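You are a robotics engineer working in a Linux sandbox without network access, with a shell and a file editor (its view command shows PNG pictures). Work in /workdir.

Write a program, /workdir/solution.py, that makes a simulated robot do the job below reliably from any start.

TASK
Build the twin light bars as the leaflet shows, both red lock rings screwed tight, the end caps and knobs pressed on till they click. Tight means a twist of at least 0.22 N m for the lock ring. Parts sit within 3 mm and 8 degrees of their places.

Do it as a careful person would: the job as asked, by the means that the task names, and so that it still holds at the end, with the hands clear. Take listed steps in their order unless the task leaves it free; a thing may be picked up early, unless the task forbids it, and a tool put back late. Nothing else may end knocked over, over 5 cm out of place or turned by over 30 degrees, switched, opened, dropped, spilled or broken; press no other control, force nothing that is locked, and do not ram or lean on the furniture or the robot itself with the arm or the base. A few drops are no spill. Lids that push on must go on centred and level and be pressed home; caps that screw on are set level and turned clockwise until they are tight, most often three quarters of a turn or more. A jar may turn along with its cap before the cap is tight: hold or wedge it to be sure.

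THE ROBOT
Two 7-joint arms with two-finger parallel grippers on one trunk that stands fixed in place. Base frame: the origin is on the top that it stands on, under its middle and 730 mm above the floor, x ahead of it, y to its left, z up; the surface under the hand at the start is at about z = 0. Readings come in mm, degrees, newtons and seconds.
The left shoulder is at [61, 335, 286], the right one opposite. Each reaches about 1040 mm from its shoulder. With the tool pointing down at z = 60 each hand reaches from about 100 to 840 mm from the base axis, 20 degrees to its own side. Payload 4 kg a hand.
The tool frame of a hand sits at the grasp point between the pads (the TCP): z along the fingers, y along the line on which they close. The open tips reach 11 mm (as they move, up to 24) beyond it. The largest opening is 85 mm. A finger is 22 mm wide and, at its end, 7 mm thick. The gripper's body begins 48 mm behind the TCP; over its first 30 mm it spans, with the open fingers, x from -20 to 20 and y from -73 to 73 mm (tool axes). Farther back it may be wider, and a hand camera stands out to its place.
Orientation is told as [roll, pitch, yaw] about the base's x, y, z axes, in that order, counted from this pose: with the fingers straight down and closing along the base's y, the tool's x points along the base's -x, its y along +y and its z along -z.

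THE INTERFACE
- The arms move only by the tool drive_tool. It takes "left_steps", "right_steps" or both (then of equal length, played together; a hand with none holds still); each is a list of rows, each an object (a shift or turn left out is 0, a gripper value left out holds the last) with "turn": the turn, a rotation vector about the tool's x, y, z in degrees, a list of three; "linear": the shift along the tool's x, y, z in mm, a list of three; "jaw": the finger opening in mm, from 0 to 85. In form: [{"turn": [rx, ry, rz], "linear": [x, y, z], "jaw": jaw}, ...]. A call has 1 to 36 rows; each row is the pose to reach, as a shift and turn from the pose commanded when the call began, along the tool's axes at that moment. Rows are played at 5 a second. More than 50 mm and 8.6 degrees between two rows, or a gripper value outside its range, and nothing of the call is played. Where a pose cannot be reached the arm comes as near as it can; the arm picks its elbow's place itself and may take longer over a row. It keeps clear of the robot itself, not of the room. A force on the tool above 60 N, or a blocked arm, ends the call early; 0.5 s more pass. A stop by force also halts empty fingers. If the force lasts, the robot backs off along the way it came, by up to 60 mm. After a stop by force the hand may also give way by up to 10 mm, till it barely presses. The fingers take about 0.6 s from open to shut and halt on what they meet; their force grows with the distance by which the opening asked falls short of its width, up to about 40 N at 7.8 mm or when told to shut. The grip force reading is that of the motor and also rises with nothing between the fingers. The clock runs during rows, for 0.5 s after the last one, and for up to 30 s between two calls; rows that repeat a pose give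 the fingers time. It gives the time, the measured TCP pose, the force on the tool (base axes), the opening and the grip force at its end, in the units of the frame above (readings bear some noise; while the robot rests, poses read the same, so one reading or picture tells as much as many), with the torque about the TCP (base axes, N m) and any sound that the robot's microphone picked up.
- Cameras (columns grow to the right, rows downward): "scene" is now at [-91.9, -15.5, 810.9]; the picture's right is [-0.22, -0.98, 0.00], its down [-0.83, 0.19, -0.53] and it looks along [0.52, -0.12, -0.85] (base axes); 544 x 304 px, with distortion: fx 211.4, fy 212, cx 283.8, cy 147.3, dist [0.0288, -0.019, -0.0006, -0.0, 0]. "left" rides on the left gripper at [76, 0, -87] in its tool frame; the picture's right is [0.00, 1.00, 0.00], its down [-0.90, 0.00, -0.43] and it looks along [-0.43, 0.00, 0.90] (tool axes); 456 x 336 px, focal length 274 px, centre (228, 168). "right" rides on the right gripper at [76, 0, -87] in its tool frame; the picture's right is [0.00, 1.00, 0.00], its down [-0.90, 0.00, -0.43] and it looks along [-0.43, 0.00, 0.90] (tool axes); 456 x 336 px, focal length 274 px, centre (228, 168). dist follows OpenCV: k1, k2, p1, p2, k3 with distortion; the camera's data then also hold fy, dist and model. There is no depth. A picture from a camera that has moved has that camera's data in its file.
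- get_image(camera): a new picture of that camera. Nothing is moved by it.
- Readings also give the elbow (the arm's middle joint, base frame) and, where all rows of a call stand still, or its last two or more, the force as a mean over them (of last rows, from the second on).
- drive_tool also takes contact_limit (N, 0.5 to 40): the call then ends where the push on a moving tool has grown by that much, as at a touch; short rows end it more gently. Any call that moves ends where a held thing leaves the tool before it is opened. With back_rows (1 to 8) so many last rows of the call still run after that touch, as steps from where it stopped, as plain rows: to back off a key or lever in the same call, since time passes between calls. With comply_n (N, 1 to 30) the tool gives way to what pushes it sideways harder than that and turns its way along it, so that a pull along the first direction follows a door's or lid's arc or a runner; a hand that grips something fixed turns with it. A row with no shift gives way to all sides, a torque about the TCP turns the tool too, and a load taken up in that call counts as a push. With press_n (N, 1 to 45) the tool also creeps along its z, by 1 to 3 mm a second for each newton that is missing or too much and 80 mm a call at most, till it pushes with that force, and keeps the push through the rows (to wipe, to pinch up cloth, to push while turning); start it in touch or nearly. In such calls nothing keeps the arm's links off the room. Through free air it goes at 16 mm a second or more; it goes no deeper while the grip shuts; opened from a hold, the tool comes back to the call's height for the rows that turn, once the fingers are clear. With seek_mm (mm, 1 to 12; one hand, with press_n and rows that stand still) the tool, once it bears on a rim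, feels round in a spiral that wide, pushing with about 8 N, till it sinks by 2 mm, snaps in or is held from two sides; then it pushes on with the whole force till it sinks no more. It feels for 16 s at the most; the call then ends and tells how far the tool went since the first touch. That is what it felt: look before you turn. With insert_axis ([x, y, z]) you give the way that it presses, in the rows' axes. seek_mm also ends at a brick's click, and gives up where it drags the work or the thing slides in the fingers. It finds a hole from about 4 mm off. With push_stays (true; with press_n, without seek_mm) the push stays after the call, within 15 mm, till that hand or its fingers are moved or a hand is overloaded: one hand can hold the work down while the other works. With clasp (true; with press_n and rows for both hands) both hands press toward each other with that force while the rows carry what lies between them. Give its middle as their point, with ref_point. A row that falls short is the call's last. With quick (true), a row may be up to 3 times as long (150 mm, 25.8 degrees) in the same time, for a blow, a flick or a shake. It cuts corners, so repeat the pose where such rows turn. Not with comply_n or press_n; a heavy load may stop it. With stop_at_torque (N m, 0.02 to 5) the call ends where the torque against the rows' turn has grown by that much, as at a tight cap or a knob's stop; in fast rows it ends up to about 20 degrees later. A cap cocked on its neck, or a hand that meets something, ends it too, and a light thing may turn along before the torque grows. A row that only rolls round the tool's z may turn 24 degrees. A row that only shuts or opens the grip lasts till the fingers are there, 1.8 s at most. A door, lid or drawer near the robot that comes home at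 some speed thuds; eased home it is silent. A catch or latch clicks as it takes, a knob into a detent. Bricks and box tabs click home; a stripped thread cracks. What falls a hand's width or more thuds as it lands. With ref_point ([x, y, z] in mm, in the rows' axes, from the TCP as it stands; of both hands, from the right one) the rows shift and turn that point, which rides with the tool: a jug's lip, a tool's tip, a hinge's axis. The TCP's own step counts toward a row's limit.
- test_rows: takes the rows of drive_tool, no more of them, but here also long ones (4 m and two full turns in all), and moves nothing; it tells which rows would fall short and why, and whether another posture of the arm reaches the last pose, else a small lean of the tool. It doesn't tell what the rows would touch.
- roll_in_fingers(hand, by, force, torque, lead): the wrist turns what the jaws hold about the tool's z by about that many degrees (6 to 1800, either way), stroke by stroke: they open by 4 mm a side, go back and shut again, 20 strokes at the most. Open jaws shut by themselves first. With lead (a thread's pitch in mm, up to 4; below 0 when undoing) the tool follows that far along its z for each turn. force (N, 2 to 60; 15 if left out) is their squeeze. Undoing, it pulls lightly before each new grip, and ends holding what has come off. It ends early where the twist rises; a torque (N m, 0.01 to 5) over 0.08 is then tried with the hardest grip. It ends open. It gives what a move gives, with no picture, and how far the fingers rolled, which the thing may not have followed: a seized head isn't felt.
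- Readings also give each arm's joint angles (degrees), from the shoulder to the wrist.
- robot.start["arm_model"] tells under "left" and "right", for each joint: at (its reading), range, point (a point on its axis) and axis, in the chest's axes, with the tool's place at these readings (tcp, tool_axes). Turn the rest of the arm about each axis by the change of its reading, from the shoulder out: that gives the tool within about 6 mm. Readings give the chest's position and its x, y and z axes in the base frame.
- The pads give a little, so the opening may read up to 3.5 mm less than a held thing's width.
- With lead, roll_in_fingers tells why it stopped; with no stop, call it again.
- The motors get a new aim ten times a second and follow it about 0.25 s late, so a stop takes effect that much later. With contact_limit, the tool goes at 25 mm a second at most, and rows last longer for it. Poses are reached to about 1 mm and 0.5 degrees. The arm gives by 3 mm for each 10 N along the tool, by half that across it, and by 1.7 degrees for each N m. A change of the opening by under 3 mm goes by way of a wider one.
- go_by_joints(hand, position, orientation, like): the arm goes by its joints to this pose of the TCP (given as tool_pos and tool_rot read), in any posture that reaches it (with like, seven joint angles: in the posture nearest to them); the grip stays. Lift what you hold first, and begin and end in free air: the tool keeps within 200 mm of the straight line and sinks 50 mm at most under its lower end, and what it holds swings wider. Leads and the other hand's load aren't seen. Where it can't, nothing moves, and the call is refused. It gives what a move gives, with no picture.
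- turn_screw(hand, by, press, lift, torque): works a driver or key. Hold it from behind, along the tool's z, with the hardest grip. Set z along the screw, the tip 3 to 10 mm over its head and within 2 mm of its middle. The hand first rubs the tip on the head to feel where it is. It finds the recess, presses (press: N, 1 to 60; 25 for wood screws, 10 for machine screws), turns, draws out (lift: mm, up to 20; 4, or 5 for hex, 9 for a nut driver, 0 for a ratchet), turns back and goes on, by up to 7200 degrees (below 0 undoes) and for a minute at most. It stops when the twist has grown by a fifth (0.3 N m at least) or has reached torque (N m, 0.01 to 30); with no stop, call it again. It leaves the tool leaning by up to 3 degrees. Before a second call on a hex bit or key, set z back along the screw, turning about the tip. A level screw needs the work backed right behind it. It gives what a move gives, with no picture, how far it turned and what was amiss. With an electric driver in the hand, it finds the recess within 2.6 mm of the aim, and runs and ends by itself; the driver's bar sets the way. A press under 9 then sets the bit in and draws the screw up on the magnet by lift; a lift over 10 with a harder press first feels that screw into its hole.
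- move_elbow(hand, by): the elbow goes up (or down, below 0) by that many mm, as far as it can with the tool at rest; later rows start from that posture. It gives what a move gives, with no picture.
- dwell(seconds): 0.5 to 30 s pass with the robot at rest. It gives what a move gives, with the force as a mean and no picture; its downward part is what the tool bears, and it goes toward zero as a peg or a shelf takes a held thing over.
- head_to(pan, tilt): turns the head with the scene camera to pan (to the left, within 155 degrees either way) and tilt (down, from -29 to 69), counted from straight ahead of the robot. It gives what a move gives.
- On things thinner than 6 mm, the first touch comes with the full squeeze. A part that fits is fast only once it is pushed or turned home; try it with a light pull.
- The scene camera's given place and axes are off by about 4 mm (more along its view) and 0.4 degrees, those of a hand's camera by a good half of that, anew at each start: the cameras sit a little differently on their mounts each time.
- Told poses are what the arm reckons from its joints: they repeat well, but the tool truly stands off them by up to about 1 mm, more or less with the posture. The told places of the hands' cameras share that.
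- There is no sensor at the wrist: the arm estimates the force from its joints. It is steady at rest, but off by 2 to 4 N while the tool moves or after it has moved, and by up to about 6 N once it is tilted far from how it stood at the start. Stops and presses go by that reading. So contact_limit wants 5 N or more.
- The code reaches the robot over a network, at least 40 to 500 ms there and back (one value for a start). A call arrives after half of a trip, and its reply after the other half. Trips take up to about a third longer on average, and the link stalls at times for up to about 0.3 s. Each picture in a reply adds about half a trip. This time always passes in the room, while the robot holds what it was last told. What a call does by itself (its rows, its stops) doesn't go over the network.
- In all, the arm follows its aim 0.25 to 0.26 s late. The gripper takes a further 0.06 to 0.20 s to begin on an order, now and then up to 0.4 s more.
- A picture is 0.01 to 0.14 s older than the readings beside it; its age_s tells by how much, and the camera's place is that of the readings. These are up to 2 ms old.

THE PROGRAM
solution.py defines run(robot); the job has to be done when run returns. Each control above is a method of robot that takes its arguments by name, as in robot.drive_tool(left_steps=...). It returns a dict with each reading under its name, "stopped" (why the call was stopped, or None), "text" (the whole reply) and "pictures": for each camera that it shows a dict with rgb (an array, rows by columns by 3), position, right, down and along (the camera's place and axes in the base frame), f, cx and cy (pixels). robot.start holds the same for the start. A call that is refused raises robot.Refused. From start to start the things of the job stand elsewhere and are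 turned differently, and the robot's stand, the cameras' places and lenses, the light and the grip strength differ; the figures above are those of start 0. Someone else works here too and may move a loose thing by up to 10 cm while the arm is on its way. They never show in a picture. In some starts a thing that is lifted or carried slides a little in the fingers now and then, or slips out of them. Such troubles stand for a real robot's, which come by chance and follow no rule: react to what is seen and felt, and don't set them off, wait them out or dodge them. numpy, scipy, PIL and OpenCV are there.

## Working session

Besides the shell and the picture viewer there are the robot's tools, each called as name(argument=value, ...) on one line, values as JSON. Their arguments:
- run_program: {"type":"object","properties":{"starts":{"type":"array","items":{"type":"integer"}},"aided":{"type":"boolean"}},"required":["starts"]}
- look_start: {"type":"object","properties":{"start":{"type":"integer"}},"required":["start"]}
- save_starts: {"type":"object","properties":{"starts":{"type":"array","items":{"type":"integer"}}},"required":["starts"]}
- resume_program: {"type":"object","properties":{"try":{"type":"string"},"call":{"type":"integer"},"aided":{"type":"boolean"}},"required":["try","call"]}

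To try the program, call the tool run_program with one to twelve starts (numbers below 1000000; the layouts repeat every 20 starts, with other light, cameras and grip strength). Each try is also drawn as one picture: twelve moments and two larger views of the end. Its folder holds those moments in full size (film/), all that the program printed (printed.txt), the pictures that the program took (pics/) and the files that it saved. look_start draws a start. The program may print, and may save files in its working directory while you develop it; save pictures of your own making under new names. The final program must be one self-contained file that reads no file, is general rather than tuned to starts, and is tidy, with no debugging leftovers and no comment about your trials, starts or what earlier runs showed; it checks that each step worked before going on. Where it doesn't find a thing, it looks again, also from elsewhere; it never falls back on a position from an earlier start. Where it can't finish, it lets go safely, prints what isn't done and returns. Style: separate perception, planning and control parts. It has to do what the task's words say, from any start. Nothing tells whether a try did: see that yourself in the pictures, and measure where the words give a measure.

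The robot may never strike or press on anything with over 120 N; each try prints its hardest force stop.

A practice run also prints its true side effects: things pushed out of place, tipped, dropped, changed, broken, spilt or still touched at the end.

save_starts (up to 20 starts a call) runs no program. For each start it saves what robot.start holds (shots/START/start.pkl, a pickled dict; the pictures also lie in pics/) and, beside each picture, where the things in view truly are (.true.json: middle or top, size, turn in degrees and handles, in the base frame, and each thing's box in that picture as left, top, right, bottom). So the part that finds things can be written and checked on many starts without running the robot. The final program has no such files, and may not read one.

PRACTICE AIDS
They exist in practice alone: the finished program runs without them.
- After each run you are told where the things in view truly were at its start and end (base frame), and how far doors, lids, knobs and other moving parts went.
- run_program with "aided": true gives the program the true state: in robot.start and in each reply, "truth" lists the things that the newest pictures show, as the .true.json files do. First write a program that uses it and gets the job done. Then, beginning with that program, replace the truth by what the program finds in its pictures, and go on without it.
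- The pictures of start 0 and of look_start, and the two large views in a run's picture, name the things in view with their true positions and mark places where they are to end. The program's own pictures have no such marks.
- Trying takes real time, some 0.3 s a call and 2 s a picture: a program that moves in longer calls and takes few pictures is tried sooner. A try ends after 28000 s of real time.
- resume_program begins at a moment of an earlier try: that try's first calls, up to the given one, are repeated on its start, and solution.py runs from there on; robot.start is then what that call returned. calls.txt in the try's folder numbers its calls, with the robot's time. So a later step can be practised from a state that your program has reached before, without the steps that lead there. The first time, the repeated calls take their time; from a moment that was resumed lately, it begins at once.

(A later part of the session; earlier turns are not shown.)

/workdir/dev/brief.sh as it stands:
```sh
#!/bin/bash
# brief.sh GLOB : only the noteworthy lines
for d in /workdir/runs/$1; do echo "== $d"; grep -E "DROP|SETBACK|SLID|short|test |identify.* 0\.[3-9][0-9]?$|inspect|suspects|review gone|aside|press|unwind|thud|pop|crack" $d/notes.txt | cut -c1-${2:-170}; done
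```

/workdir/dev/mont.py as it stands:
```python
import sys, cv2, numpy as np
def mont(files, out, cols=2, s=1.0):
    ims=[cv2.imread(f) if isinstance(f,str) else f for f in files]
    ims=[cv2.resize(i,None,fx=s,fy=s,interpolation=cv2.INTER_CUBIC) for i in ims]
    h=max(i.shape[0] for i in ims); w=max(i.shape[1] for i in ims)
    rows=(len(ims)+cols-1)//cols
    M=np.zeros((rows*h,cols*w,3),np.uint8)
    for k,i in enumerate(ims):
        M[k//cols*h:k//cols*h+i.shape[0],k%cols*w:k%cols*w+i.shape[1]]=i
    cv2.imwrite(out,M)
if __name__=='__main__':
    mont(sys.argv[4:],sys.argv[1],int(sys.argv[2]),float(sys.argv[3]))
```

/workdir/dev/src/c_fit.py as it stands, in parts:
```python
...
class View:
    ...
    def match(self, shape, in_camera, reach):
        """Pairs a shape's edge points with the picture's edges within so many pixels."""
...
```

```bash
cd /workdir/dev; ./brief.sh '022_start15' 330 | tail -n +91; echo; sed -n '/^ *19[89] /,/^ *213 /p' /workdir/runs/022_start15/notes.txt | cut -c1-220; cat pv.py; cat tools.py
```

```text
    393 suspects light stick [252 150 103] [258 145   8] [ 265 -185  103] [272 400  48] [360 -95  26] [192 120   8] [275 380  62] [335 150  16] [ 175 -200   26] [253 149  54] [269  93  11] [342  27  53]
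    393 inspect light stick [252.5 150.  103. ] right 4
    397 identify light stick [253.  149.3  54. ] lean 0 0.68 0.8 overlap 0.0 0.61
    401 push 0.1 ['thud']
    410 SETBACK the seat of the diffuser tube is not seen
    411 inspect diffuser tube [ 340.  -185.    39.2] right 4
    415 identify diffuser tube [ 340.7 -185.7   39.5] lean 0 0.78 0.97 overlap 0.0 0.76

    198 locate white knob [354.  177.1   0. ] [0.4 0.2] 0 0.95 0.64
    199 locate white knob [353.3 177.4   0. ] [-0.6  0.2] 0 0.95 0.53
    199 grip [-0.8  0.2 -0.3] 19.4 [-11.3  51.3 -58.  126.5  68.3  45.3  -9.8]
    200 held [ 0.4 -0. ] 0.0 0.85 [ 1.  -0.9] 0.3 0.91 
    200 plinth [-0.4  0.2] -84.31 0.84
    201 held [-0.2 -0.1] 0.0 0.74 [ 0.7 -1.4] 0.5 0.85 
    201 over [0.1 0.4]
    201 reply stopped in row 11 (left hand): the force on the tool changed by as much as was asked; the comma ['snap'] [ 0.8 -1.8 -3.5]
    201 push -0.1 ['snap']
    202 seated white knob [-0.2  0.   1. ] 0.95 0.74
    202 STEP blue knob 1060.5
    202 plan blue knob to seat left 2.3 19.6 [452.1 -17.7  27. ] [ 0. -0.  0.] 110 [313.3  52.   56. ] [ 0. -0.  0.] 166 ends at lean 0
    203 locate blue knob [451.4 -17.    0. ] [-0.7  0.7] 0 0.95 0.92
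    204 locate blue knob [451.4 -17.    0. ] [ 0. -0.] 0 0.95 0.84
    204 grip [-0.  -0.  -0.2] 19.4 [ 14.1  60.4 -51.5  88.5  53.3  58.3 -11.3]
    205 held [-0.5 -0. ] -0.0 0.09 [-6.4  4.8] -0.1 0.29 SLID
    205 plinth [-0.2  0.8] -84.34 0.75
    206 held [0.5 0. ] 0.0 0.17 [11.  -0.3] 10.5 0.52 SLID
    207 held [-0.3 -0. ] -0.0 0.1 [11.9  2.1] 11.1 0.34 SLID
    207 over [-0.3  0.4]
    207 push 5.4 []
    207 push 5.3 []
    208 held [0. 0.] -0.0 0.0 [-9.4 -5.3] -8.0 0.11 
    208 plinth [-0.1  0. ] -84.37 0.74
    209 held [-0.1 -0. ] 0.0 0.1 [10.5  4.2] 8.9 0.33 SLID
    209 over [0.1 0.7]
    209 push 5.5 []
    209 push 5.2 []
    210 held [-0. -0.] -0.0 0.0 [-5.9 -8.6] 8.9 0.29 SLID
    210 plinth [-0.  -0.2] -84.34 0.75
    211 held [-0.3 -0. ] -0.0 0.1 [13.   0.3] 12.5 0.43 SLID
    212 held [0.2 0. ] 0.0 0.07 [ 8.9 -9.5] 6.5 0.23 SLID
    212 over [ 0.1 -0.5]
    212 push -10.1 []
    212 push -10.1 []
    213 plinth [-0.   0.3] -84.32 0.76
"""pv.py RUN [-c size] idx... : pictures with their fits"""
from tools import *
for f in ['a_head','b_kit','c_fit']: exec(open(f'/workdir/dev/src/{f}.py').read())
K={k.name:k for k in (PLINTH,BATTERY,WHITE_KNOB,BLUE_KNOB,ADAPTER,RING,STICK,TUBE,CAP)}
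a=sys.argv[1:]; L=load(glob.glob('/workdir/runs/'+a.pop(0))[0]); size=None
if a[0]=='-c': size=(int(a[1]),)*2; a=a[2:]
ims=[]
for i in a:
    l=L[int(i)]; v=mkview(View,l); items=[(K[n].shape,p) for n,p in l['fits']]
    c=v.project(carry(items[0][1],items[0][0].corners.mean(0))) if items else (228,200)
    ims.append(overlay(v,items,max(1,400//size[0]) if size else 1,size,label=f"{i} {l['tag']}",centre=c))
mont(ims,'/tmp/a.png',min(4 if size else 3,len(ims)))
import sys,pickle,glob; sys.path.insert(0,'/workdir/dev')
from mont import mont
import numpy as np, cv2
np.set_printoptions(precision=2,suppress=True,linewidth=170)
def overlay(view,items,s=5,size=None,g=0.65,label=None,centre=None):
    """items: (shape, pose)"""
    P=[view.outline(sh,np.linalg.inv(view.pose)@po)[1] for sh,po in items]
    A=np.vstack(P) if P else np.zeros((0,2))
    im=view.rgb
    if size is None: x0=y0=0; h,w=im.shape[:2]
    else:
        w,h=size; c=((A.min(0)+A.max(0))/2 if centre is None else np.array(centre)); c=np.clip(c,0,im.shape[1::-1]); x0,y0=int(c[0]-w/2),int(c[1]-h/2)
    im=np.pad(im,((400,400),(400,400),(0,0)))[400+y0:400+y0+h,400+x0:400+x0+w,::-1]
    im=cv2.resize((255*(im/255.)**g).astype('u1'),None,fx=s,fy=s,interpolation=cv2.INTER_CUBIC)
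    for p in A:
        q=(p-[x0,y0]+.5)*s-.5
        if np.abs(q).max()<1e4: cv2.circle(im,(int(round(q[0])),int(round(q[1]))),1 if s>2 else 0,(0,255,0),-1)
    if label: cv2.putText(im,label,(3,14),0,0.5,(0,255,255),1)
    return im
def load(run):
    run=glob.glob(f'/workdir/runs/{int(run):03d}_*')[0] if str(run).isdigit() else run
    L=pickle.load(open(run+'/log.pkl','rb'))
    fs=[f for f in glob.glob(run+'/pics/*.png') if '/000_' not in f and 'scene' not in f]
    fs.sort(key=lambda f:int(f.split('/')[-1].split('_')[0]))
    for l,f in zip(L,fs): l['file']=f
    return L
def mkview(View,l,mount=None):
    p=dict(l['pic']); p['rgb']=cv2.imread(l['file'])[:,:,::-1]
    v=View(p,l['mount'] if mount is None else mount,l['width']); v.fits=[]; v.number=-1
    return v
NAMES={'battery pack':'battery','white knob':'white knob','blue knob':'blue knob','foot adapter':'adapter','lock ring':'ring','light stick':'stick','diffuser tube':'tube','end cap':'cap','light bar plinth':'plinth'}
def truths(L):
    T=[]
    for l in L:
        for t in l['truth'] or []:
            if not any(u['name']==t['name'] and np.linalg.norm(np.subtract(u['centre'],t['centre']))<5 for u in T): T.append(t)
    return T
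```

```bash
cd /workdir/dev; python3 pv.py 022_start14 69 70 71 72 92 151
```

```text
(no output)
```

View /tmp/a.png

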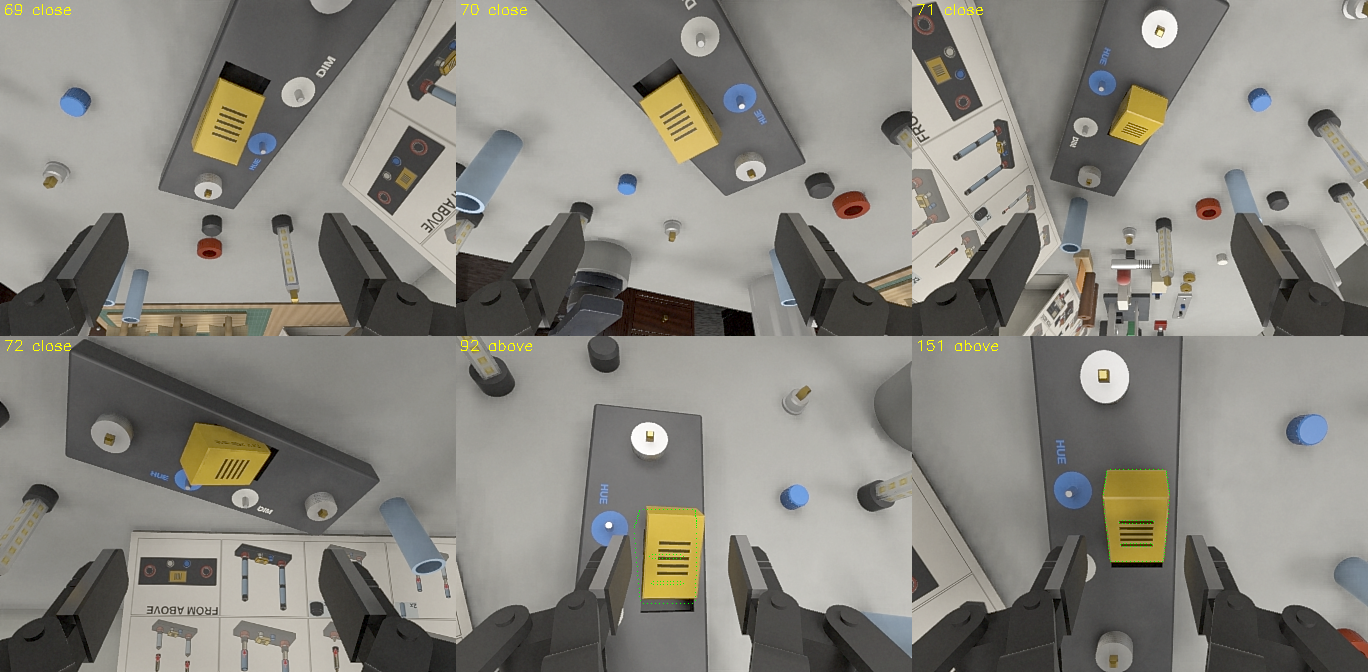

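```bash
cd /workdir/dev; python3 pv.py 022_start15 204 205 206 207 208 209 211 212 213
```

```text
(no output)
```

View /tmp/a.png

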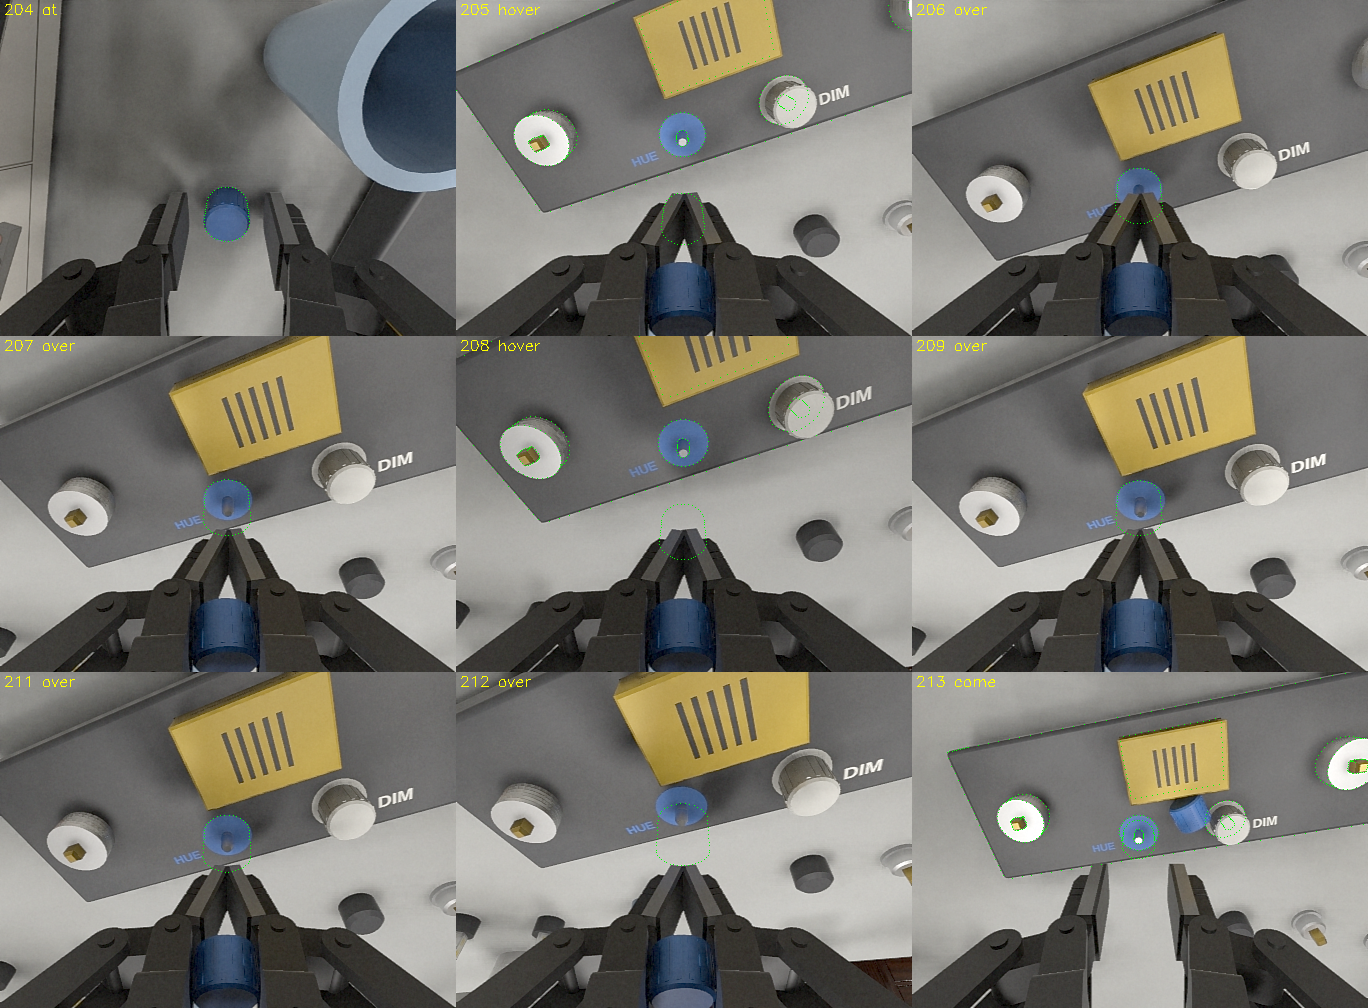

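```bash
cd /workdir/dev; python3 pv.py 022_start15 340 341 342 343 344 409 410 411 418; sed -n '/^ *40[6-9] /,/^ *420 /p' /workdir/runs/022_start15/notes.txt | cut -c1-220; sed -n '/^ *339 /,/^ *347 /p' /workdir/runs/022_start15/notes.txt | cut -c1-220
```

```text
    406 held [0.1 0.1] 0.1 0.71 [0.2 0.2] 0.3 0.72 
    406 over [-0.   0.4]
    406 push -0.2 []
    407 seated diffuser tube [ 0.1 -0.2  0.9] 0.87 0.78
    407 STEP diffuser tube 2378.5
    407 plan diffuser tube to seat left 12.1 27.6 [ 176.9 -360.8   77.4] [-23.   19.3   0. ] 50 [352.4 -58.1 243.4] [-29.9   2.3   0. ] 86 ends at lean 0
    408 locate diffuser tube [ 171.1 -369.2    0. ] [ 0.4 -1. ] 0 0.94 0.96
    409 locate diffuser tube [ 171.1 -368.9    0. ] [-0.1  0.3] 0 0.91 0.98
    409 grip [-0.1 -0.4 -0.7] 27.7 [ 44.6  73.8 -66.9  65.   47.4  51.2  34.8]
    410 held [-0.  0.] 0.0 0.82 [-0.2  0.1] -0.0 0.82 
    410 plinth [ 0.2 -0.5] -84.34 0.72
    410 tower [ 0.2 -0.7] 0.34
    410 SETBACK the seat of the diffuser tube is not seen
    411 held [0. 0.] -0.0 0.84 [-0.2  0.1] -0.0 0.84 
    411 inspect diffuser tube [ 340.  -185.    39.2] right 4
    415 marks 69.8 70.1
    415 identify diffuser tube [ 340.7 -185.7   39.5] lean 0 0.78 0.97 overlap 0.0 0.76
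    429 review plinth [-0.4  0.2] 0.65
    429 plan diffuser tube to seat right 2.5 27.6 [ 340.7 -185.7   75. ] [ 0. -0.  0.] -156 [351.6 -67.9 241. ] [ 0. -0.  0.] -134 ends at lean 0
    430 locate diffuser tube [ 340.5 -186.     0. ] [-0.2 -0.3] 0 0.93 0.71
    431 locate diffuser tube [ 340.1 -185.7    0. ] [-0.4  0.3] 0 0.94 0.8
    431 grip [-0.6 -0.1  0.3] 27.4 [ -8.   34.6 -48.4 127.9  45.6  36.7 -50. ]
    432 held [0.2 0.1] 0.1 0.77 [0.2 0.5] 0.4 0.78 
    432 plinth [0.7 0.6] -84.18 0.67
    432 tower [-0.3 -0.4] 0.53
    433 held [0.  0.1] 0.1 0.75 [0.1 0.4] 0.3 0.75 
    433 over [-0.2 -0. ]
    433 push -0.2 []
    434 seated diffuser tube [-0.1 -0.2  0. ] 0.87 0.75
    434 STEP end cap 2538.1
    434 plan end cap to seat left 2.0 27.6 [467.5 101.9  27. ] [ 0. -0.  0.] 140 [333.3 121.7 273. ] [ 0. -0.  0.] 146 ends at lean 0
    435 locate end cap [466.9 102.6   0. ] [-0.6  0.7] 0 0.95 0.93
    436 locate end cap [466.8 102.6   0. ] [-0.1  0. ] 0 0.95 0.83
    436 grip [ 0.   0.5 -0.4] 27.4 [ -0.5  54.8 -49.2 101.3  53.5  50.4 -33.9]
    437 held [-0.  0.] 0.0 0.86 [-0.2  0.3] -0.2 0.87 
    437 plinth [-0.8 -0.3] -84.5 0.75
    437 tower [ 0.1 -0. ] 0.77
    438 held [0. 0.] 0.0 0.77 [-0.4  0.5] -0.2 0.78 
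    438 over [-0.1 -0.2]
    438 reply stopped in row 14 (left hand): the force on the tool changed by as much as was asked; the comma ['snap'] [ 0.4 -1.4  1.2]
    438 push 0.1 ['snap']
    439 seated end cap [-0.2  0.2  0.8] 0.46 0.84
    439 STEP end cap 2570.0
    439 plan end cap to seat left 1.9 27.6 [205.7 -23.7  27. ] [ 0. -0.  0.] 110 [351.1 -67.7 273. ] [ 0. -0.  0.] 125 ends at lean 0
    440 locate end cap [205.2 -23.5   0. ] [-0.5  0.2] 0 0.95 0.9
    441 locate end cap [205.2 -23.4   0. ] [-0.1  0.1] 0 0.95 0.82
    441 grip [ 0.2 -0.  -0.6] 28.1 [ 35.7  48.3 -47.7 117.6  57.3  41.2 -51.1]
    442 held [-0.2  0.1] 0.0 0.85 [-0.6  0.7] -0.0 0.89 
    442 plinth [ 0.2 -0.2] -83.99 0.75
    442 tower [0.2 0.2] 0.74
    443 held [0. 0.] 0.0 0.8 [-0.3  0.4] -0.3 0.81 
    443 over [-0.5  0.4]
    443 reply stopped in row 16 (left hand): the force on the tool changed by as much as was asked; the comma ['snap'] [ 1.5 -1.2  0.6]
    443 push -0.3 ['snap']
    444 seated end cap [-0.   0.1  0.4] 0.5 0.75
    339 marks 8.1 7.8
    339 identify diffuser tube [237.1 102.4  13.8] lean 89 0.66 0.98 overlap 0.0 0.65
    339 plan diffuser tube aside right 19.1 27.6 [202.4 102.   30.5] [ -5.8 -31.7   0. ] -172 [ 230.  -100.    73.6] [-60.   0.   0.] -90 ends at lean 180
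    340 locate diffuser tube [197.8  98.7  13.2] [-0.3  0.1] 0 0.95 0.88
    341 locate diffuser tube [197.4  98.5  13.2] [-0.4 -0.2] 0 0.95 0.81
    341 grip [-0.5  0.2 -0.1] 27.7 [  73.4   52.2  -29.3  103.3   65.    62.5 -135.9]
    342 held [-0.3 -0. ] -0.0 0.06 [ 8.2 -0.9] 17.3 0.31 SLID
    342 short [230.  -99.9  81.1] [-60.   0.   0.] -90.00000000000001 [232.4 -99.8  91.9] [ 46.7  68.7 -44.9  87.9  38.  106.9 -19.3] ["right joints allow a turn about the tool's z of: [230.0, -200.0]"]
    342 SETBACK the right arm was held back
    343 held [-0.4  0. ] -0.0 0.17 [ 7.9 -3.3] 9.6 0.26 
    343 inspect diffuser tube [ 230.  -117.5   39.2] left 4
    347 marks 74.5 74.3
```

View /tmp/a.png

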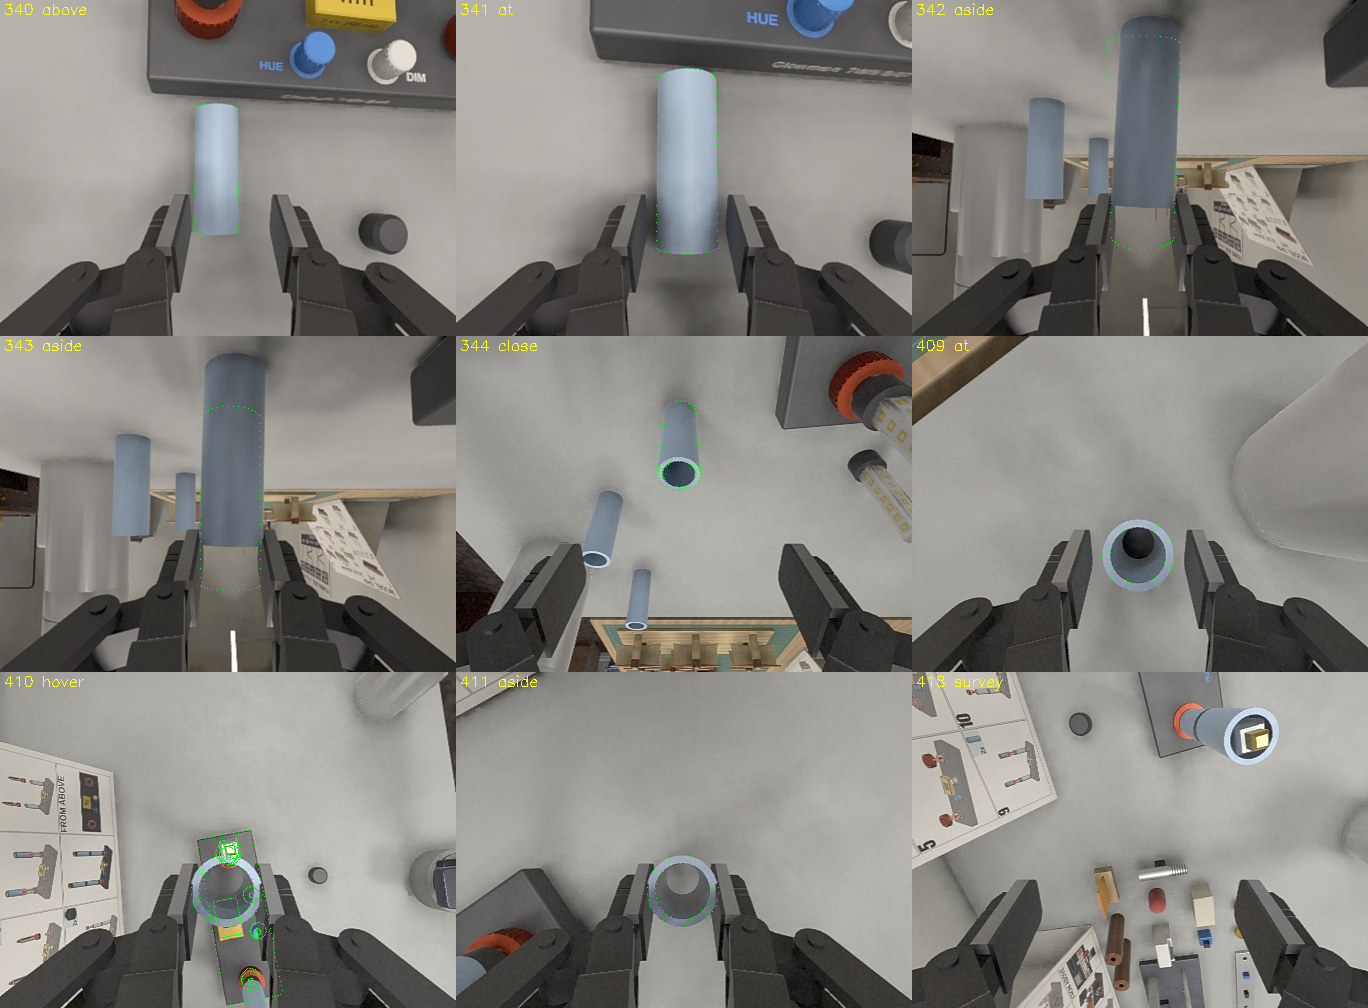

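```bash
cd /workdir/dev; ./brief.sh '022_start1' 200 | grep -v suspects | head -70; cat > /tmp/st.py <<'E'
import re,glob,collections,numpy as np
H=collections.defaultdict(list);T=collections.defaultdict(list)
for f in sorted(glob.glob('/workdir/runs/02[0-2]*/notes.txt')):
    step=None
    for l in open(f):
        m=re.match(r'\s*(\d+) plan (.*?) (to seat|aside)',l)
        if m: step=m.group(2)+' '+m.group(3)
        m=re.match(r'\s*(\d+) held \[.*?\] \S+ (\S+) \[(.*?)\] (\S+) (\S+) (SLID)?',l)
        if m:
            if m.group(6) or float(m.group(2))<0.45: print(f.split('/')[3],step,l.strip())
            else: H[step].append(float(m.group(2)))
        m=re.match(r'\s*(\d+) tower \[.*?\] (\S+)',l)
        if m: T[step].append(float(m.group(2)))
for k,v in H.items(): print('held',k,len(v),np.sort(v)[:5],np.median(v))
for k,v in T.items(): print('tower',k,len(v),np.sort(v)[:6],np.median(v))
E
python3 /tmp/st.py
```

```text
== /workdir/runs/022_start1
    -1 DROPS [('battery pack', 1), ('diffuser tube', 3), ('end cap', 2), ('lock ring', 1)]
    53 DROP battery pack [281.3   2.8  54.1]
    53 SETBACK the battery pack slipped out of the fingers
    68 inspect battery pack [285.  15.  36.] left 4
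    72 identify battery pack [288.8  13.4  49.2] lean 14 0.64 0.88 overlap 0.0 0.6
    72 plan battery pack aside left 3.4 36 [291.1  19.4  74.4] [-13.4   5.    0. ] 69 [ 185. -130.   41.] [ 0. -0.  0.] 120 ends at lean 0
    75 inspect battery pack [ 185. -130.   15.] left 4
    79 identify battery pack [ 185.7 -130.5   15.7] lean 0 0.64 0.96 overlap 0.0 0.62
    102 SETBACK the foot adapter is not where it was
    117 inspect foot adapter [ 195. -185.   26.] left 4
    121 identify foot adapter [ 191.1 -187.4   13.1] lean 0 0.63 0.79 overlap 0.0 0.56
    128 DROP lock ring [452.2 204.6 106. ]
    128 reply None ['thud'] [ 0.9 -1.9 -2.2]
    128 SETBACK the lock ring slipped out of the fingers
    143 inspect lock ring [450. 190.   8.] left 4
    147 identify lock ring [449.6 191.3   8. ] lean 0 0.73 0.87 overlap 0.0 0.68
    147 test left hand would fall short: row 14, 15, 16, 17, 18, 19, 20 (row 14: joint 7 at its end (1 is at the shoulder); short by 0.0 mm and 78.0 degrees; another posture of the arm reaches the las
    151 push -0.2 ['thud']
    152 reply the twist at the wrist rose to the torque asked for ['thud'] [ 1.7 -1.  -2.2]
    161 SETBACK the light stick slipped out of the fingers
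    176 inspect light stick [197.5 202.5   8. ] right 4
    180 identify light stick [234.5 233.3   9.7] lean 95 0.66 0.87 overlap 0.0 0.62
    180 plan light stick aside right 35.7 28 [270.3 260.1  28.5] [ 3.6 -2.9  0. ] 37 [ 341.5 -185.    29.2] [ 0. -0.  0.] 180 ends at lean 90
    180 test right hand would fall short: row 22, 23, 24 (row 22: joint 6, 7 at its end (1 is at the shoulder); short by 9.0 mm and 81.0 degrees; another posture of the arm reaches the last pose)
    180 plan light stick aside right 34.5 28 [270.3 260.1  28.5] [ 3.6 -2.9  0. ] -143 [ 433.5 -185.    29.2] [ 0.  0. -0.] 180 ends at lean 90
    180 test right hand would fall short: row 21, 22, 23, 24, 25, 26, 27, 28 (row 21: joint 7 at its end (1 is at the shoulder); short by 16.0 mm and 92.0 degrees; another posture of the arm reaches t
    180 plan light stick aside left 38.0 28 [273.4 262.5  28.3] [-5.5  9.   0. ] -143 [ 337.6 -185.    28.7] [  0. -15.   0.] 0 ends at lean 90
    183 inspect light stick [ 387.5 -185.    14. ] right 4
    187 identify light stick [277.6 -71.2  96. ] lean 144 0.37 0.69 overlap 0.23 0.3
    187 identify light stick [ 386.9 -187.2    9.6] lean 95 0.63 0.76 overlap 0.0 0.55
    187 plan light stick aside right 21.6 28 [ 355.9 -187.5   27.8] [-1.2 34.9  0. ] -179 [394.5 225.   22.6] [ -0. -60.   0.] 180 ends at lean 0
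    190 inspect light stick [410.  225.   55.1] left 4
    194 identify light stick [411.1 225.3  54.1] lean 0 0.69 0.82 overlap 0.0 0.62
    221 reply stopped in row 23 (left hand): the held thing left the tool; the commanded pose is now the meas ['thud'] [ 1.  -0.4 -2.2]
    221 SETBACK the light stick slipped out of the fingers
    236 inspect light stick [452.5 107.5 103. ] left 4
    240 identify light stick [453.4 109.   54.4] lean 0 0.66 0.84 overlap 0.0 0.61
    242 reply stopped in row 10 (left hand): the held thing left the tool; the commanded pose is now the meas ['thud'] [ 0.9 -1.7  0.6]
    242 SETBACK the light stick slipped out of the fingers
    257 inspect light stick [417.5  72.5 103. ] left 4
    261 identify light stick [417.3  72.6  53.8] lean 0 0.66 0.86 overlap 0.0 0.61
    265 push 0.2 ['thud']
    268 DROP diffuser tube [250.3 112.9 221. ]
    268 reply None ['thud'] [0.1 1.4 0.1]
    268 SETBACK the diffuser tube slipped out of the fingers
    283 inspect diffuser tube [ 90. 115.   8.] right 4
    287 identify diffuser tube [118.5 112.3  13.6] lean 90 0.63 0.99 overlap 0.0 0.63
    287 plan diffuser tube aside right 20.0 27.6 [108.8 115.5  30.9] [ -9.6 -29.7   0. ] 2 [382.5 212.5  49.1] [ -0. -60.   0.] 180 ends at lean 0
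    290 inspect diffuser tube [400.  212.5  39.2] left 4
    294 identify diffuser tube [400.  212.9  39.2] lean 0 0.74 0.93 overlap 0.0 0.71
    298 push 0.1 ['thud']
    311 DROP end cap [319.9 141.8 280. ]
    311 reply None ['thud'] [ 0.7  0.2 -1.5]
    311 SETBACK the end cap slipped out of the fingers
    326 inspect end cap [507.5 205.    8. ] left 4
    330 identify end cap [505.7 207.8   9.5] lean 179 0.63 0.97 overlap 0.0 0.62
    330 plan end cap aside right 49.5 27.6 [489.4 214.3  28. ] [-22.5 -55.7   0. ] 157 [432.5 -18.6  31.5] [30. -0.  0.] 90 ends at lean 90
    333 inspect end cap [432.5  -0.   14. ] left 4
    337 identify end cap [433.1   1.1  14.1] lean 90 0.63 0.98 overlap 0.0 0.62
    337 plan end cap aside left 17.3 27.6 [433.   10.5  28.8] [-15.   -1.3   0. ] -92 [ 405.4 -165.5   26.9] [ 28.5 -49.4   0. ] -150 ends at lean 18
    337 test left hand would fall short: row 11, 12, 13, 14, 15, 19, 20, 21, 22, 23, 24, 25 (row 11: joint 7 at its end (1 is at the shoulder); short by 0.0 mm and 65.0 degrees; another posture of the
    337 plan end cap aside right 18.7 27.6 [433.   10.5  28.8] [-15.   -1.3   0. ] -92 [ 339.6 -195.5   26.9] [28.5 49.4 -0. ] -30 ends at lean 18
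    340 inspect end cap [ 330.  -190.    13.4] right 4
    344 identify end cap [ 330.5 -191.1    8.7] lean 0 0.83 0.99 overlap 0.0 0.82
    348 reply stopped in row 15 (left hand): the force on the tool changed by as much as was asked; the comma ['thud', 'snap'] [-1.3  1.1 -0.2]
    348 push -0.2 ['thud', 'snap']
020_start9 end cap to seat 130 held [-0.2  0.2] 0.0 0.8 [-1.1  1.4] -0.5 0.96 SLID
021_start0 white knob aside 151 held [-0.3 -0. ] 0.0 0.27 [ 2.1 -6.7] 5.5 0.86 SLID
021_start0 light stick to seat 311 held [-1.  0.] -0.1 0.28 [4.9 0.4] -0.1 0.39
021_start0 light stick to seat 312 held [-1.  0.] -0.1 0.26 [17.9  5.8] 8.1 0.39
021_start0 light stick to seat 313 held [0.1 0. ] 0.0 0.39 [-9.6  5.2] -7.6 0.47
021_start0 light stick to seat 314 held [0.4 0.2] -0.0 0.34 [-10.    5.5] -7.7 0.49
021_start0 light stick to seat 315 held [-0.9 -0.1] 0.0 0.3 [-8.7  6.6] -6.8 0.62 SLID
021_start17 blue knob to seat 121 held [-0.1 -0.1] 0.0 0.72 [ 2.  -4.9] -11.0 0.87 SLID
021_start17 blue knob to seat 133 held [-0.   0.1] -0.0 0.72 [ 1.3 -3.4] -9.9 0.97 SLID
021_start17 blue knob to seat 157 held [-0.2 -0.1] 0.0 0.72 [ 1.1 -1.7] 0.7 0.89 SLID
021_start17 light stick to seat 374 held [-0.   0.1] -0.0 0.6 [-1.2  3.1] -0.7 0.75 SLID
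021_start17 end cap to seat 434 held [-0.1  0.2] 0.0 0.77 [-1.   1.5] -0.2 0.99 SLID
021_start4 white knob aside 71 held [0.1 0.1] -0.0 0.62 [-1.8  2.9] 7.0 0.89 SLID
021_start4 end cap to seat 442 held [0.1 0.2] 0.0 0.61 [-1.   1.8] 0.8 0.91 SLID
021_start6 lock ring aside 118 held [0.2 0. ] -0.0 0.12 [-3.1 -0.1] -0.2 0.94 SLID
022_start1 foot adapter to seat 99 held [-0.1  0. ] 0.0 0.41 [-2.8  7.2] 8.7 0.48
022_start1 foot adapter to seat 100 held [ 0. -0.] 0.0 0.39 [-2.6  7.1] 8.7 0.44
022_start1 foot adapter to seat 124 held [0. 0.] -0.0 0.37 [-2.7  6. ] 6.6 0.41
022_start1 foot adapter to seat 125 held [0. 0.] -0.0 0.38 [-1.1  3. ] 3.5 0.44
022_start1 light stick aside 190 held [-0.1 -0.2] -0.0 0.41 [ 0.2 -1. ] -1.0 0.44
022_start12 white knob to seat 118 held [ 0.  -0.1] 0.0 0.69 [ 1.2 -1.9] -0.0 0.88 SLID
022_start13 lock ring to seat 138 held [-0.8 -0.1] 0.1 0.48 [-0.6  1.2] 2.8 0.85 SLID
022_start13 diffuser tube aside 183 held [-0.8 -0. ] -0.0 0.56 [-0.3  0.4] -1.8 0.78 SLID
022_start13 end cap to seat 255 held [-0.1  0.2] 0.0 0.72 [-1.1  1.8] 0.3 0.99 SLID
022_start13 end cap to seat 260 held [-0.2  0.2] 0.0 0.74 [-1.2  1.8] -0.6 0.99 SLID
022_start15 battery pack aside 79 held [-1.6 -0.1] -0.0 0.25 [4.3 6.3] 6.7 0.71 SLID
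022_start15 blue knob to seat 205 held [-0.5 -0. ] -0.0 0.09 [-6.4  4.8] -0.1 0.29 SLID
022_start15 blue knob to seat 206 held [0.5 0. ] 0.0 0.17 [11.  -0.3] 10.5 0.52 SLID
022_start15 blue knob to seat 207 held [-0.3 -0. ] -0.0 0.1 [11.9  2.1] 11.1 0.34 SLID
022_start15 blue knob to seat 208 held [0. 0.] -0.0 0.0 [-9.4 -5.3] -8.0 0.11
022_start15 blue knob to seat 209 held [-0.1 -0. ] 0.0 0.1 [10.5  4.2] 8.9 0.33 SLID
022_start15 blue knob to seat 210 held [-0. -0.] -0.0 0.0 [-5.9 -8.6] 8.9 0.29 SLID
022_start15 blue knob to seat 211 held [-0.3 -0. ] -0.0 0.1 [13.   0.3] 12.5 0.43 SLID
022_start15 blue knob to seat 212 held [0.2 0. ] 0.0 0.07 [ 8.9 -9.5] 6.5 0.23 SLID
022_start15 blue knob aside 256 held [1.9 0.3] 0.1 0.69 [0.9 1.6] 1.4 0.92 SLID
022_start15 diffuser tube aside 342 held [-0.3 -0. ] -0.0 0.06 [ 8.2 -0.9] 17.3 0.31 SLID
022_start15 diffuser tube aside 343 held [-0.4  0. ] -0.0 0.17 [ 7.9 -3.3] 9.6 0.26
022_start3 end cap aside 216 held [-0.4  0.1] 0.0 0.59 [-1.6  2.5] 0.9 0.79 SLID
022_start3 end cap to seat 223 held [-0.6  0.1] -0.0 0.68 [-2.1  2.4] -0.9 1.0 SLID
022_start3 end cap to seat 228 held [-0.6  0.1] -0.0 0.75 [-1.8  1.8] -0.9 0.99 SLID
022_start5 blue knob to seat 120 held [-0.5 -0.1] -0.0 0.52 [ 2. -2.] 7.7 0.73 SLID
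022_start5 blue knob to seat 123 held [-0.  0.] -0.0 0.57 [-2.4  1.5] -8.9 0.75 SLID
022_start5 end cap aside 272 held [-0.1  0.2] 0.0 0.74 [-1.1  1.5] 0.4 0.94 SLID
held battery pack to seat 28 [0.64 0.66 0.68 0.69 0.71] 0.865
held white knob to seat 26 [0.57 0.66 0.67 0.7  0.71] 0.81
held blue knob to seat 40 [0.55 0.58 0.66 0.76 0.77] 0.87
held foot adapter to seat 54 [0.47 0.48 0.49 0.49 0.49] 0.635
held lock ring to seat 53 [0.61 0.63 0.65 0.7  0.72] 0.83
held light stick to seat 102 [0.47 0.48 0.52 0.55 0.55] 0.68
held diffuser tube to seat 104 [0.5  0.51 0.54 0.55 0.56] 0.74
held end cap to seat 41 [0.52 0.64 0.65 0.73 0.73] 0.8
held white knob aside 7 [0.56 0.61 0.63 0.65 0.65] 0.65
held foot adapter aside 4 [0.58 0.62 0.64 0.7 ] 0.63
held diffuser tube aside 5 [0.47 0.56 0.59 0.61 0.68] 0.59
held lock ring aside 4 [0.74 0.79 0.9  0.91] 0.845
held battery pack aside 5 [0.69 0.8  0.83 0.84 0.88] 0.83
held light stick aside 3 [0.58 0.59 0.61] 0.59
held end cap aside 3 [0.66 0.69 0.89] 0.69
held blue knob aside 2 [0.89 0.93] 0.91
tower lock ring to seat 42 [0.3  0.3  0.34 0.34 0.35 0.37] 0.5700000000000001
tower light stick to seat 54 [0.52 0.52 0.56 0.56 0.56 0.57] 0.705
tower diffuser tube to seat 52 [0.34 0.47 0.5  0.5  0.5  0.51] 0.59
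tower end cap to seat 24 [0.63 0.64 0.67 0.68 0.68 0.7 ] 0.74
```

```bash
cd /workdir/runs; p(){ echo "== $1"; awk -v a=$2 -v b=$3 '$1>=a && $1<=b' $1/notes.txt | cut -c1-170; }; p 022_start3 220 230; p 022_start5 116 128; p 021_start17 117 137;  p 021_start0 308 318; p 022_start13 252 262
```

```text
== 022_start3
    220 marks -0.0 -15.7
    220 identify end cap [329.9 111.4   8.8] lean 1 0.83 0.95 overlap 0.0 0.81
    220 plan end cap to seat right 1.7 27.6 [329.9 111.4  27. ] [ 0. -0.  0.] -125 [350.2  -2.1 273. ] [ 0. -0.  0.] -131 ends at lean 0
    221 locate end cap [330.3 111.7   0. ] [0.5 0.2] 0 0.95 0.71
    222 locate end cap [330.1 112.2   0. ] [-0.2  0.5] 0 0.93 0.61
    222 grip [ 0.8 -0.9 -0. ] 27.9 [ 34.1  56.3 -43.4  90.   45.9  52.8 -38.7]
    223 held [-0.6  0.1] -0.0 0.68 [-2.1  2.4] -0.9 1.0 SLID
    223 plinth [-0.1  0.2] -90.94 0.65
    223 tower [-0. -0.] 0.71
    224 held [ 0.1 -0. ] 0.0 0.83 [ 0.3 -0.3] 0.1 0.84 
    224 over [0.3 0.3]
    224 reply stopped in row 16 (right hand): the force on the tool changed by as much as was asked; the comm ['thud', 'snap'] [-1.  -1.1  2.2]
    224 push -1.7 ['thud', 'snap']
    225 seated end cap [ 0.1 -0.4 -0.5] 0.51 0.67
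    225 STEP end cap 1602.9
    225 plan end cap to seat right 2.5 27.6 [ 436.  -338.5   27. ] [ 0. -0.  0.] 180 [ 346.9 -191.8  273. ] [ 0. -0.  0.] -151 ends at lean 0
    226 locate end cap [ 434.8 -338.6    0. ] [-1.2 -0.1] 0 0.95 0.74
    227 locate end cap [ 435.3 -338.4    0. ] [0.5 0.2] 0 0.92 0.6
    227 grip [ 0.3 -0.2 -0.1] 27.9 [-20.9  40.1 -27.4 119.5  37.8  28.9 -35. ]
    228 held [-0.6  0.1] -0.0 0.75 [-1.8  1.8] -0.9 0.99 SLID
    228 plinth [-0.9 -0. ] -90.8 0.57
    228 tower [-0.1  0.9] 0.67
    229 held [ 0.1 -0. ] -0.0 0.82 [ 0.3 -0.3] -0.6 0.83 
    229 over [0.  0.5]
    229 reply stopped in row 16 (right hand): the force on the tool changed by as much as was asked; the comm ['snap'] [-0.7 -1.1  0.5]
    229 push -1.3 ['snap']
    230 seated end cap [-0.1 -0.1 -0.7] 0.52 0.8
== 022_start5
    116 marks -0.0 -16.8
    116 identify blue knob [232.5 180.5   7.6] lean 1 0.93 0.99 overlap 0.0 0.92
    116 plan blue knob to seat right 2.6 19.6 [232.5 180.5  27. ] [ 0. -0.  0.] -106 [313.   17.2  56. ] [ 0. -0.  0.] -20 ends at lean 0
    117 locate blue knob [232.4 180.2   0. ] [-0.1 -0.3] 0 0.95 0.92
    118 locate blue knob [232.5 180.2   0. ] [ 0.1 -0. ] 0 0.4 0.78
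    118 grip [ 0.   0.  -0.5] 19.4 [ 47.2  59.1 -45.5  84.7  47.1  56.8 -31.9]
    119 held [ 0.1 -0. ] 0.0 0.93 [ 0.5 -0.5] -0.1 0.95 
    119 plinth [-0.1 -0.1] -90.11 0.74
    120 held [-0.5 -0.1] -0.0 0.52 [ 2. -2.] 7.7 0.73 SLID
    121 held [0.5 0.1] 0.0 0.58 [-1.8  1.5] -8.7 0.71 
    121 over [-0.5  1.2]
    121 push 12.8 []
    122 held [-0.   0.1] -0.0 0.79 [-1.3  1.4] -1.9 0.91 
    122 plinth [ 0. -0.] -90.12 0.74
    123 held [-0.  0.] -0.0 0.57 [-2.4  1.5] -8.9 0.75 SLID
    124 held [-0.4 -0.1] 0.0 0.55 [ 1.7 -1.4] 8.0 0.67 
    124 over [-0.1  0. ]
    124 reply stopped in row 12 (right hand): the force on the tool changed by as much as was asked; the comm ['snap'] [-0.3 -0.9  2.4]
    124 push 0.8 ['snap']
    125 seated blue knob [-0.1  0.1  0.6] 0.95 0.56
    125 STEP foot adapter 729.3
    125 plan foot adapter to seat right 2.1 20.8 [468.2  50.1  28.5] [ 0. -0.  0.] -24 [338.1  84.   68.5] [ 0. -0.  0.] -165 ends at lean 0
    126 locate foot adapter [468.9  49.7   0. ] [ 0.8 -0.3] 7 0.87 0.63
    127 locate foot adapter [469.2  50.    0. ] [0.2 0.3] 0 0.7 0.63
    127 grip [ 0.  -0.1 -0.2] 20.9 [ 13.5  69.7 -65.1  80.2  64.7  70.8  76.8]
    128 held [0.2 0.1] -0.0 0.59 [-0.1  0.3] -0.3 0.58 
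    128 plinth [0.2 0.2] -89.93 0.76
== 021_start17
    117 seated [ 0.3 -0.1  1.3] 0.95 0.86
    117 STEP blue knob 658.2
    117 plan blue knob to seat right 2.6 19.6 [148.9  75.9  27. ] [ 0. -0.  0.] -100 [358.4  29.9  56. ] [ 0. -0.  0.] 179 ends at lean 0
    118 locate blue knob [149.3  76.6   0. ] [0.4 0.7] 0 0.92
    119 locate blue knob [149.3  76.8   0. ] [-0.1  0.2] 0 0.6
    119 grip [ 0.5 -0.2 -0.1] 19.8 [ 40.6  57.9 -60.4 110.6  64.3  54.7 -54.3]
    120 held [0. 0.] -0.0 0.93 [-0.2  0.3] -0.8 0.93 
    120 plinth [-0.2  0.1] 88.63 0.73
    121 held [-0.1 -0.1] 0.0 0.72 [ 2.  -4.9] -11.0 0.87 SLID
    122 held [0. 0.] -0.0 0.79 [ 0. -0.] -0.1 0.79 
    122 over [-0.8  0.1]
    122 push 6.8 []
    123 held [0.1 0.1] -0.0 0.85 [-0.3  0.6] -0.9 0.9 
    123 plinth [-0.1 -0. ] 88.76 0.74
    124 held [-0.1  0. ] -0.0 0.78 [-0.2  0. ] -0.3 0.78 
    124 over [-0.5 -0.6]
    124 push 7.3 []
    125 held [0.1 0.1] -0.0 0.86 [-0.3  0.6] -0.9 0.91 
    125 plinth [ 0.  -0.2] 88.74 0.73
    126 held [-0.2 -0. ] -0.0 0.8 [-0.1 -0.1] -0.2 0.8 
    126 over [-0.4  0.3]
    126 push 6.9 []
    127 held [0.1 0.1] -0.0 0.87 [-0.2  0.5] -0.8 0.9 
    127 plinth [-0.2  0.1] 88.74 0.75
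    128 held [-0.2 -0. ] -0.0 0.82 [-0.1 -0.1] -0.2 0.82 
    128 over [-0.2 -0.5]
    128 push 6.8 []
    129 held [0.1 0.1] -0.0 0.88 [-0.2  0.5] -0.9 0.94 
    129 plinth [ 0.2 -0.2] 88.74 0.72
    130 held [-0.2 -0. ] 0.0 0.79 [-0.1 -0.2] -0.0 0.79 
    130 over [ 0.1 -0.7]
    130 push 6.9 []
    131 held [0.1 0. ] -0.0 0.88 [-0.1  0.4] -0.6 0.89 
    131 plinth [-0.2  0.2] 88.75 0.74
    132 held [-0.2 -0. ] 0.0 0.81 [-0.  -0.2] 0.0 0.81 
    132 over [-0.1 -0.7]
    132 push 7.0 []
    132 SETBACK the blue knob does not go onto its seat
    133 held [-0.   0.1] -0.0 0.72 [ 1.3 -3.4] -9.9 0.97 SLID
    133 inspect blue knob [ 395.  -217.5   11.7] right 4
    137 identify blue knob [ 388.9 -217.3    6.4] lean 179 0.66 0.99 overlap 0.0 0.66
== 021_start0
    308 seated [-0.3 -0.6  0.9] 0.79 0.6
    308 STEP light stick 1846.8
    308 plan light stick to seat right 1.9 15.2 [414.8 -78.2  95. ] [ 0. -0.  0.] -161 [315.5  47.4 149. ] [ 0. -0.  0.] -89 ends at lean 0
    308 test right hand would fall short: row 16, 17, 18 (row 16: joint 6, 7 at its end (1 is at the shoulder); short by 11.0 mm and 94.0 degrees; another posture of the 
    308 plan light stick to seat left 2.0 15.2 [414.8 -78.2  95. ] [ 0. -0.  0.] -161 [315.5  47.4 149. ] [ 0. -0.  0.] 91 ends at lean 0
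    309 locate light stick [415.2 -77.7   0. ] [0.4 0.5] 7 0.62
    310 locate light stick [415.1 -77.7   0. ] [-0.1 -0. ] 0 0.66
    310 grip [ 0.4 -0.2 -0.1] 15.0 [ 26.3  50.6 -41.7  82.8  36.1  60.1 -87.3]
    311 held [-1.  0.] -0.1 0.28 [4.9 0.4] -0.1 0.39 
    311 plinth [0.6 0.5] -89.62 0.72
    311 tower [0.  0.1] 0.7
    312 held [-1.  0.] -0.1 0.26 [17.9  5.8] 8.1 0.39 
    312 over [-0.1 -1. ]
    312 push 20.6 []
    313 held [0.1 0. ] 0.0 0.39 [-9.6  5.2] -7.6 0.47 
    313 plinth [-0.  -0.1] -89.63 0.71
    313 tower [0. 0.] 0.7
    314 held [0.4 0.2] -0.0 0.34 [-10.    5.5] -7.7 0.49 
    314 over [ 0.4 -0. ]
    314 push 20.8 []
    315 held [-0.9 -0.1] 0.0 0.3 [-8.7  6.6] -6.8 0.62 SLID
    315 plinth [-0.1  0.3] -89.6 0.72
    315 tower [ 0.  -0.1] 0.71
    316 held [0.  0.1] -0.0 0.59 [-0.2  0.6] 0.1 0.6 
    316 over [0.2 0.1]
    316 push 1.2 []
    317 seated [ 0.3 -0.2 -0. ] 0.58 0.6
    317 STEP light stick 1901.8
    317 plan light stick to seat left 1.9 15.2 [ 316.3 -237.9   95. ] [ 0. -0.  0.] 81 [ 317.7 -141.9  149. ] [ 0. -0.  0.] 90 ends at lean 0
    318 locate light stick [ 317.7 -236.8    0. ] [1.4 1.1] 8 0.61
== 022_start13
    252 seated diffuser tube [-0.3 -0.1  0. ] 0.87 0.74
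    252 STEP end cap 1636.2
    252 plan end cap to seat right 3.4 27.6 [133.6  33.2  27. ] [ 0. -0.  0.] 150 [427.6  65.  273. ] [ 0. -0.  0.] -132 ends at lean 0
    253 locate end cap [133.2  32.9   0. ] [-0.4 -0.3] 0 0.95 0.87
    254 locate end cap [133.5  32.9   0. ] [0.2 0. ] 0 0.91 0.77
    254 grip [0.  0.1 0.1] 27.7 [  60.8   39.2  -24.8  120.2   35.    27.8 -142.1]
    255 held [-0.1  0.2] 0.0 0.72 [-1.1  1.8] 0.3 0.99 SLID
    255 plinth [-1.1  0.7] -91.21 0.67
    255 tower [-0.2  0.4] 0.75
    256 held [ 0.1 -0. ] -0.0 0.73 [ 0.3 -0.3] -0.3 0.74 
    256 over [0.6 0. ]
    256 reply stopped in row 16 (right hand): the force on the tool changed by as much as was asked; the comm ['snap'] [ 0.6  0.4 -0.4]
    256 push -1.1 ['snap']
    257 seated end cap [-0.1 -0.1 -0.6] 0.53 0.78
    257 STEP end cap 1665.1
    257 plan end cap to seat right 4.6 27.6 [249.6 266.4  27. ] [ 0. -0.  0.] -110 [ 422.  -124.2  273. ] [ 0. -0.  0.] -151 ends at lean 0
    258 locate end cap [249.  266.3   0. ] [-0.7 -0.1] 0 0.94 0.86
    259 locate end cap [248.7 266.2   0. ] [-0.3 -0. ] 0 0.67 0.78
    259 grip [0.6 0.3 0. ] 27.7 [ 52.9  68.5 -50.1  62.1  49.9  69.2 -29.3]
    260 held [-0.2  0.2] 0.0 0.74 [-1.2  1.8] -0.6 0.99 SLID
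    260 plinth [ 0.9 -0.7] -91.51 0.71
    260 tower [-0.2 -0.2] 0.74
    261 held [ 0.1 -0. ] -0.0 0.76 [ 0.2 -0.3] -0.5 0.77 
    261 over [0.8 0.1]
    261 reply stopped in row 16 (right hand): the force on the tool changed by as much as was asked; the comm ['snap'] [-1.1 -1.7 -1.4]
    261 push -1.0 ['snap']
    262 seated end cap [-0.  -0.1 -0.4] 0.48 0.82
```

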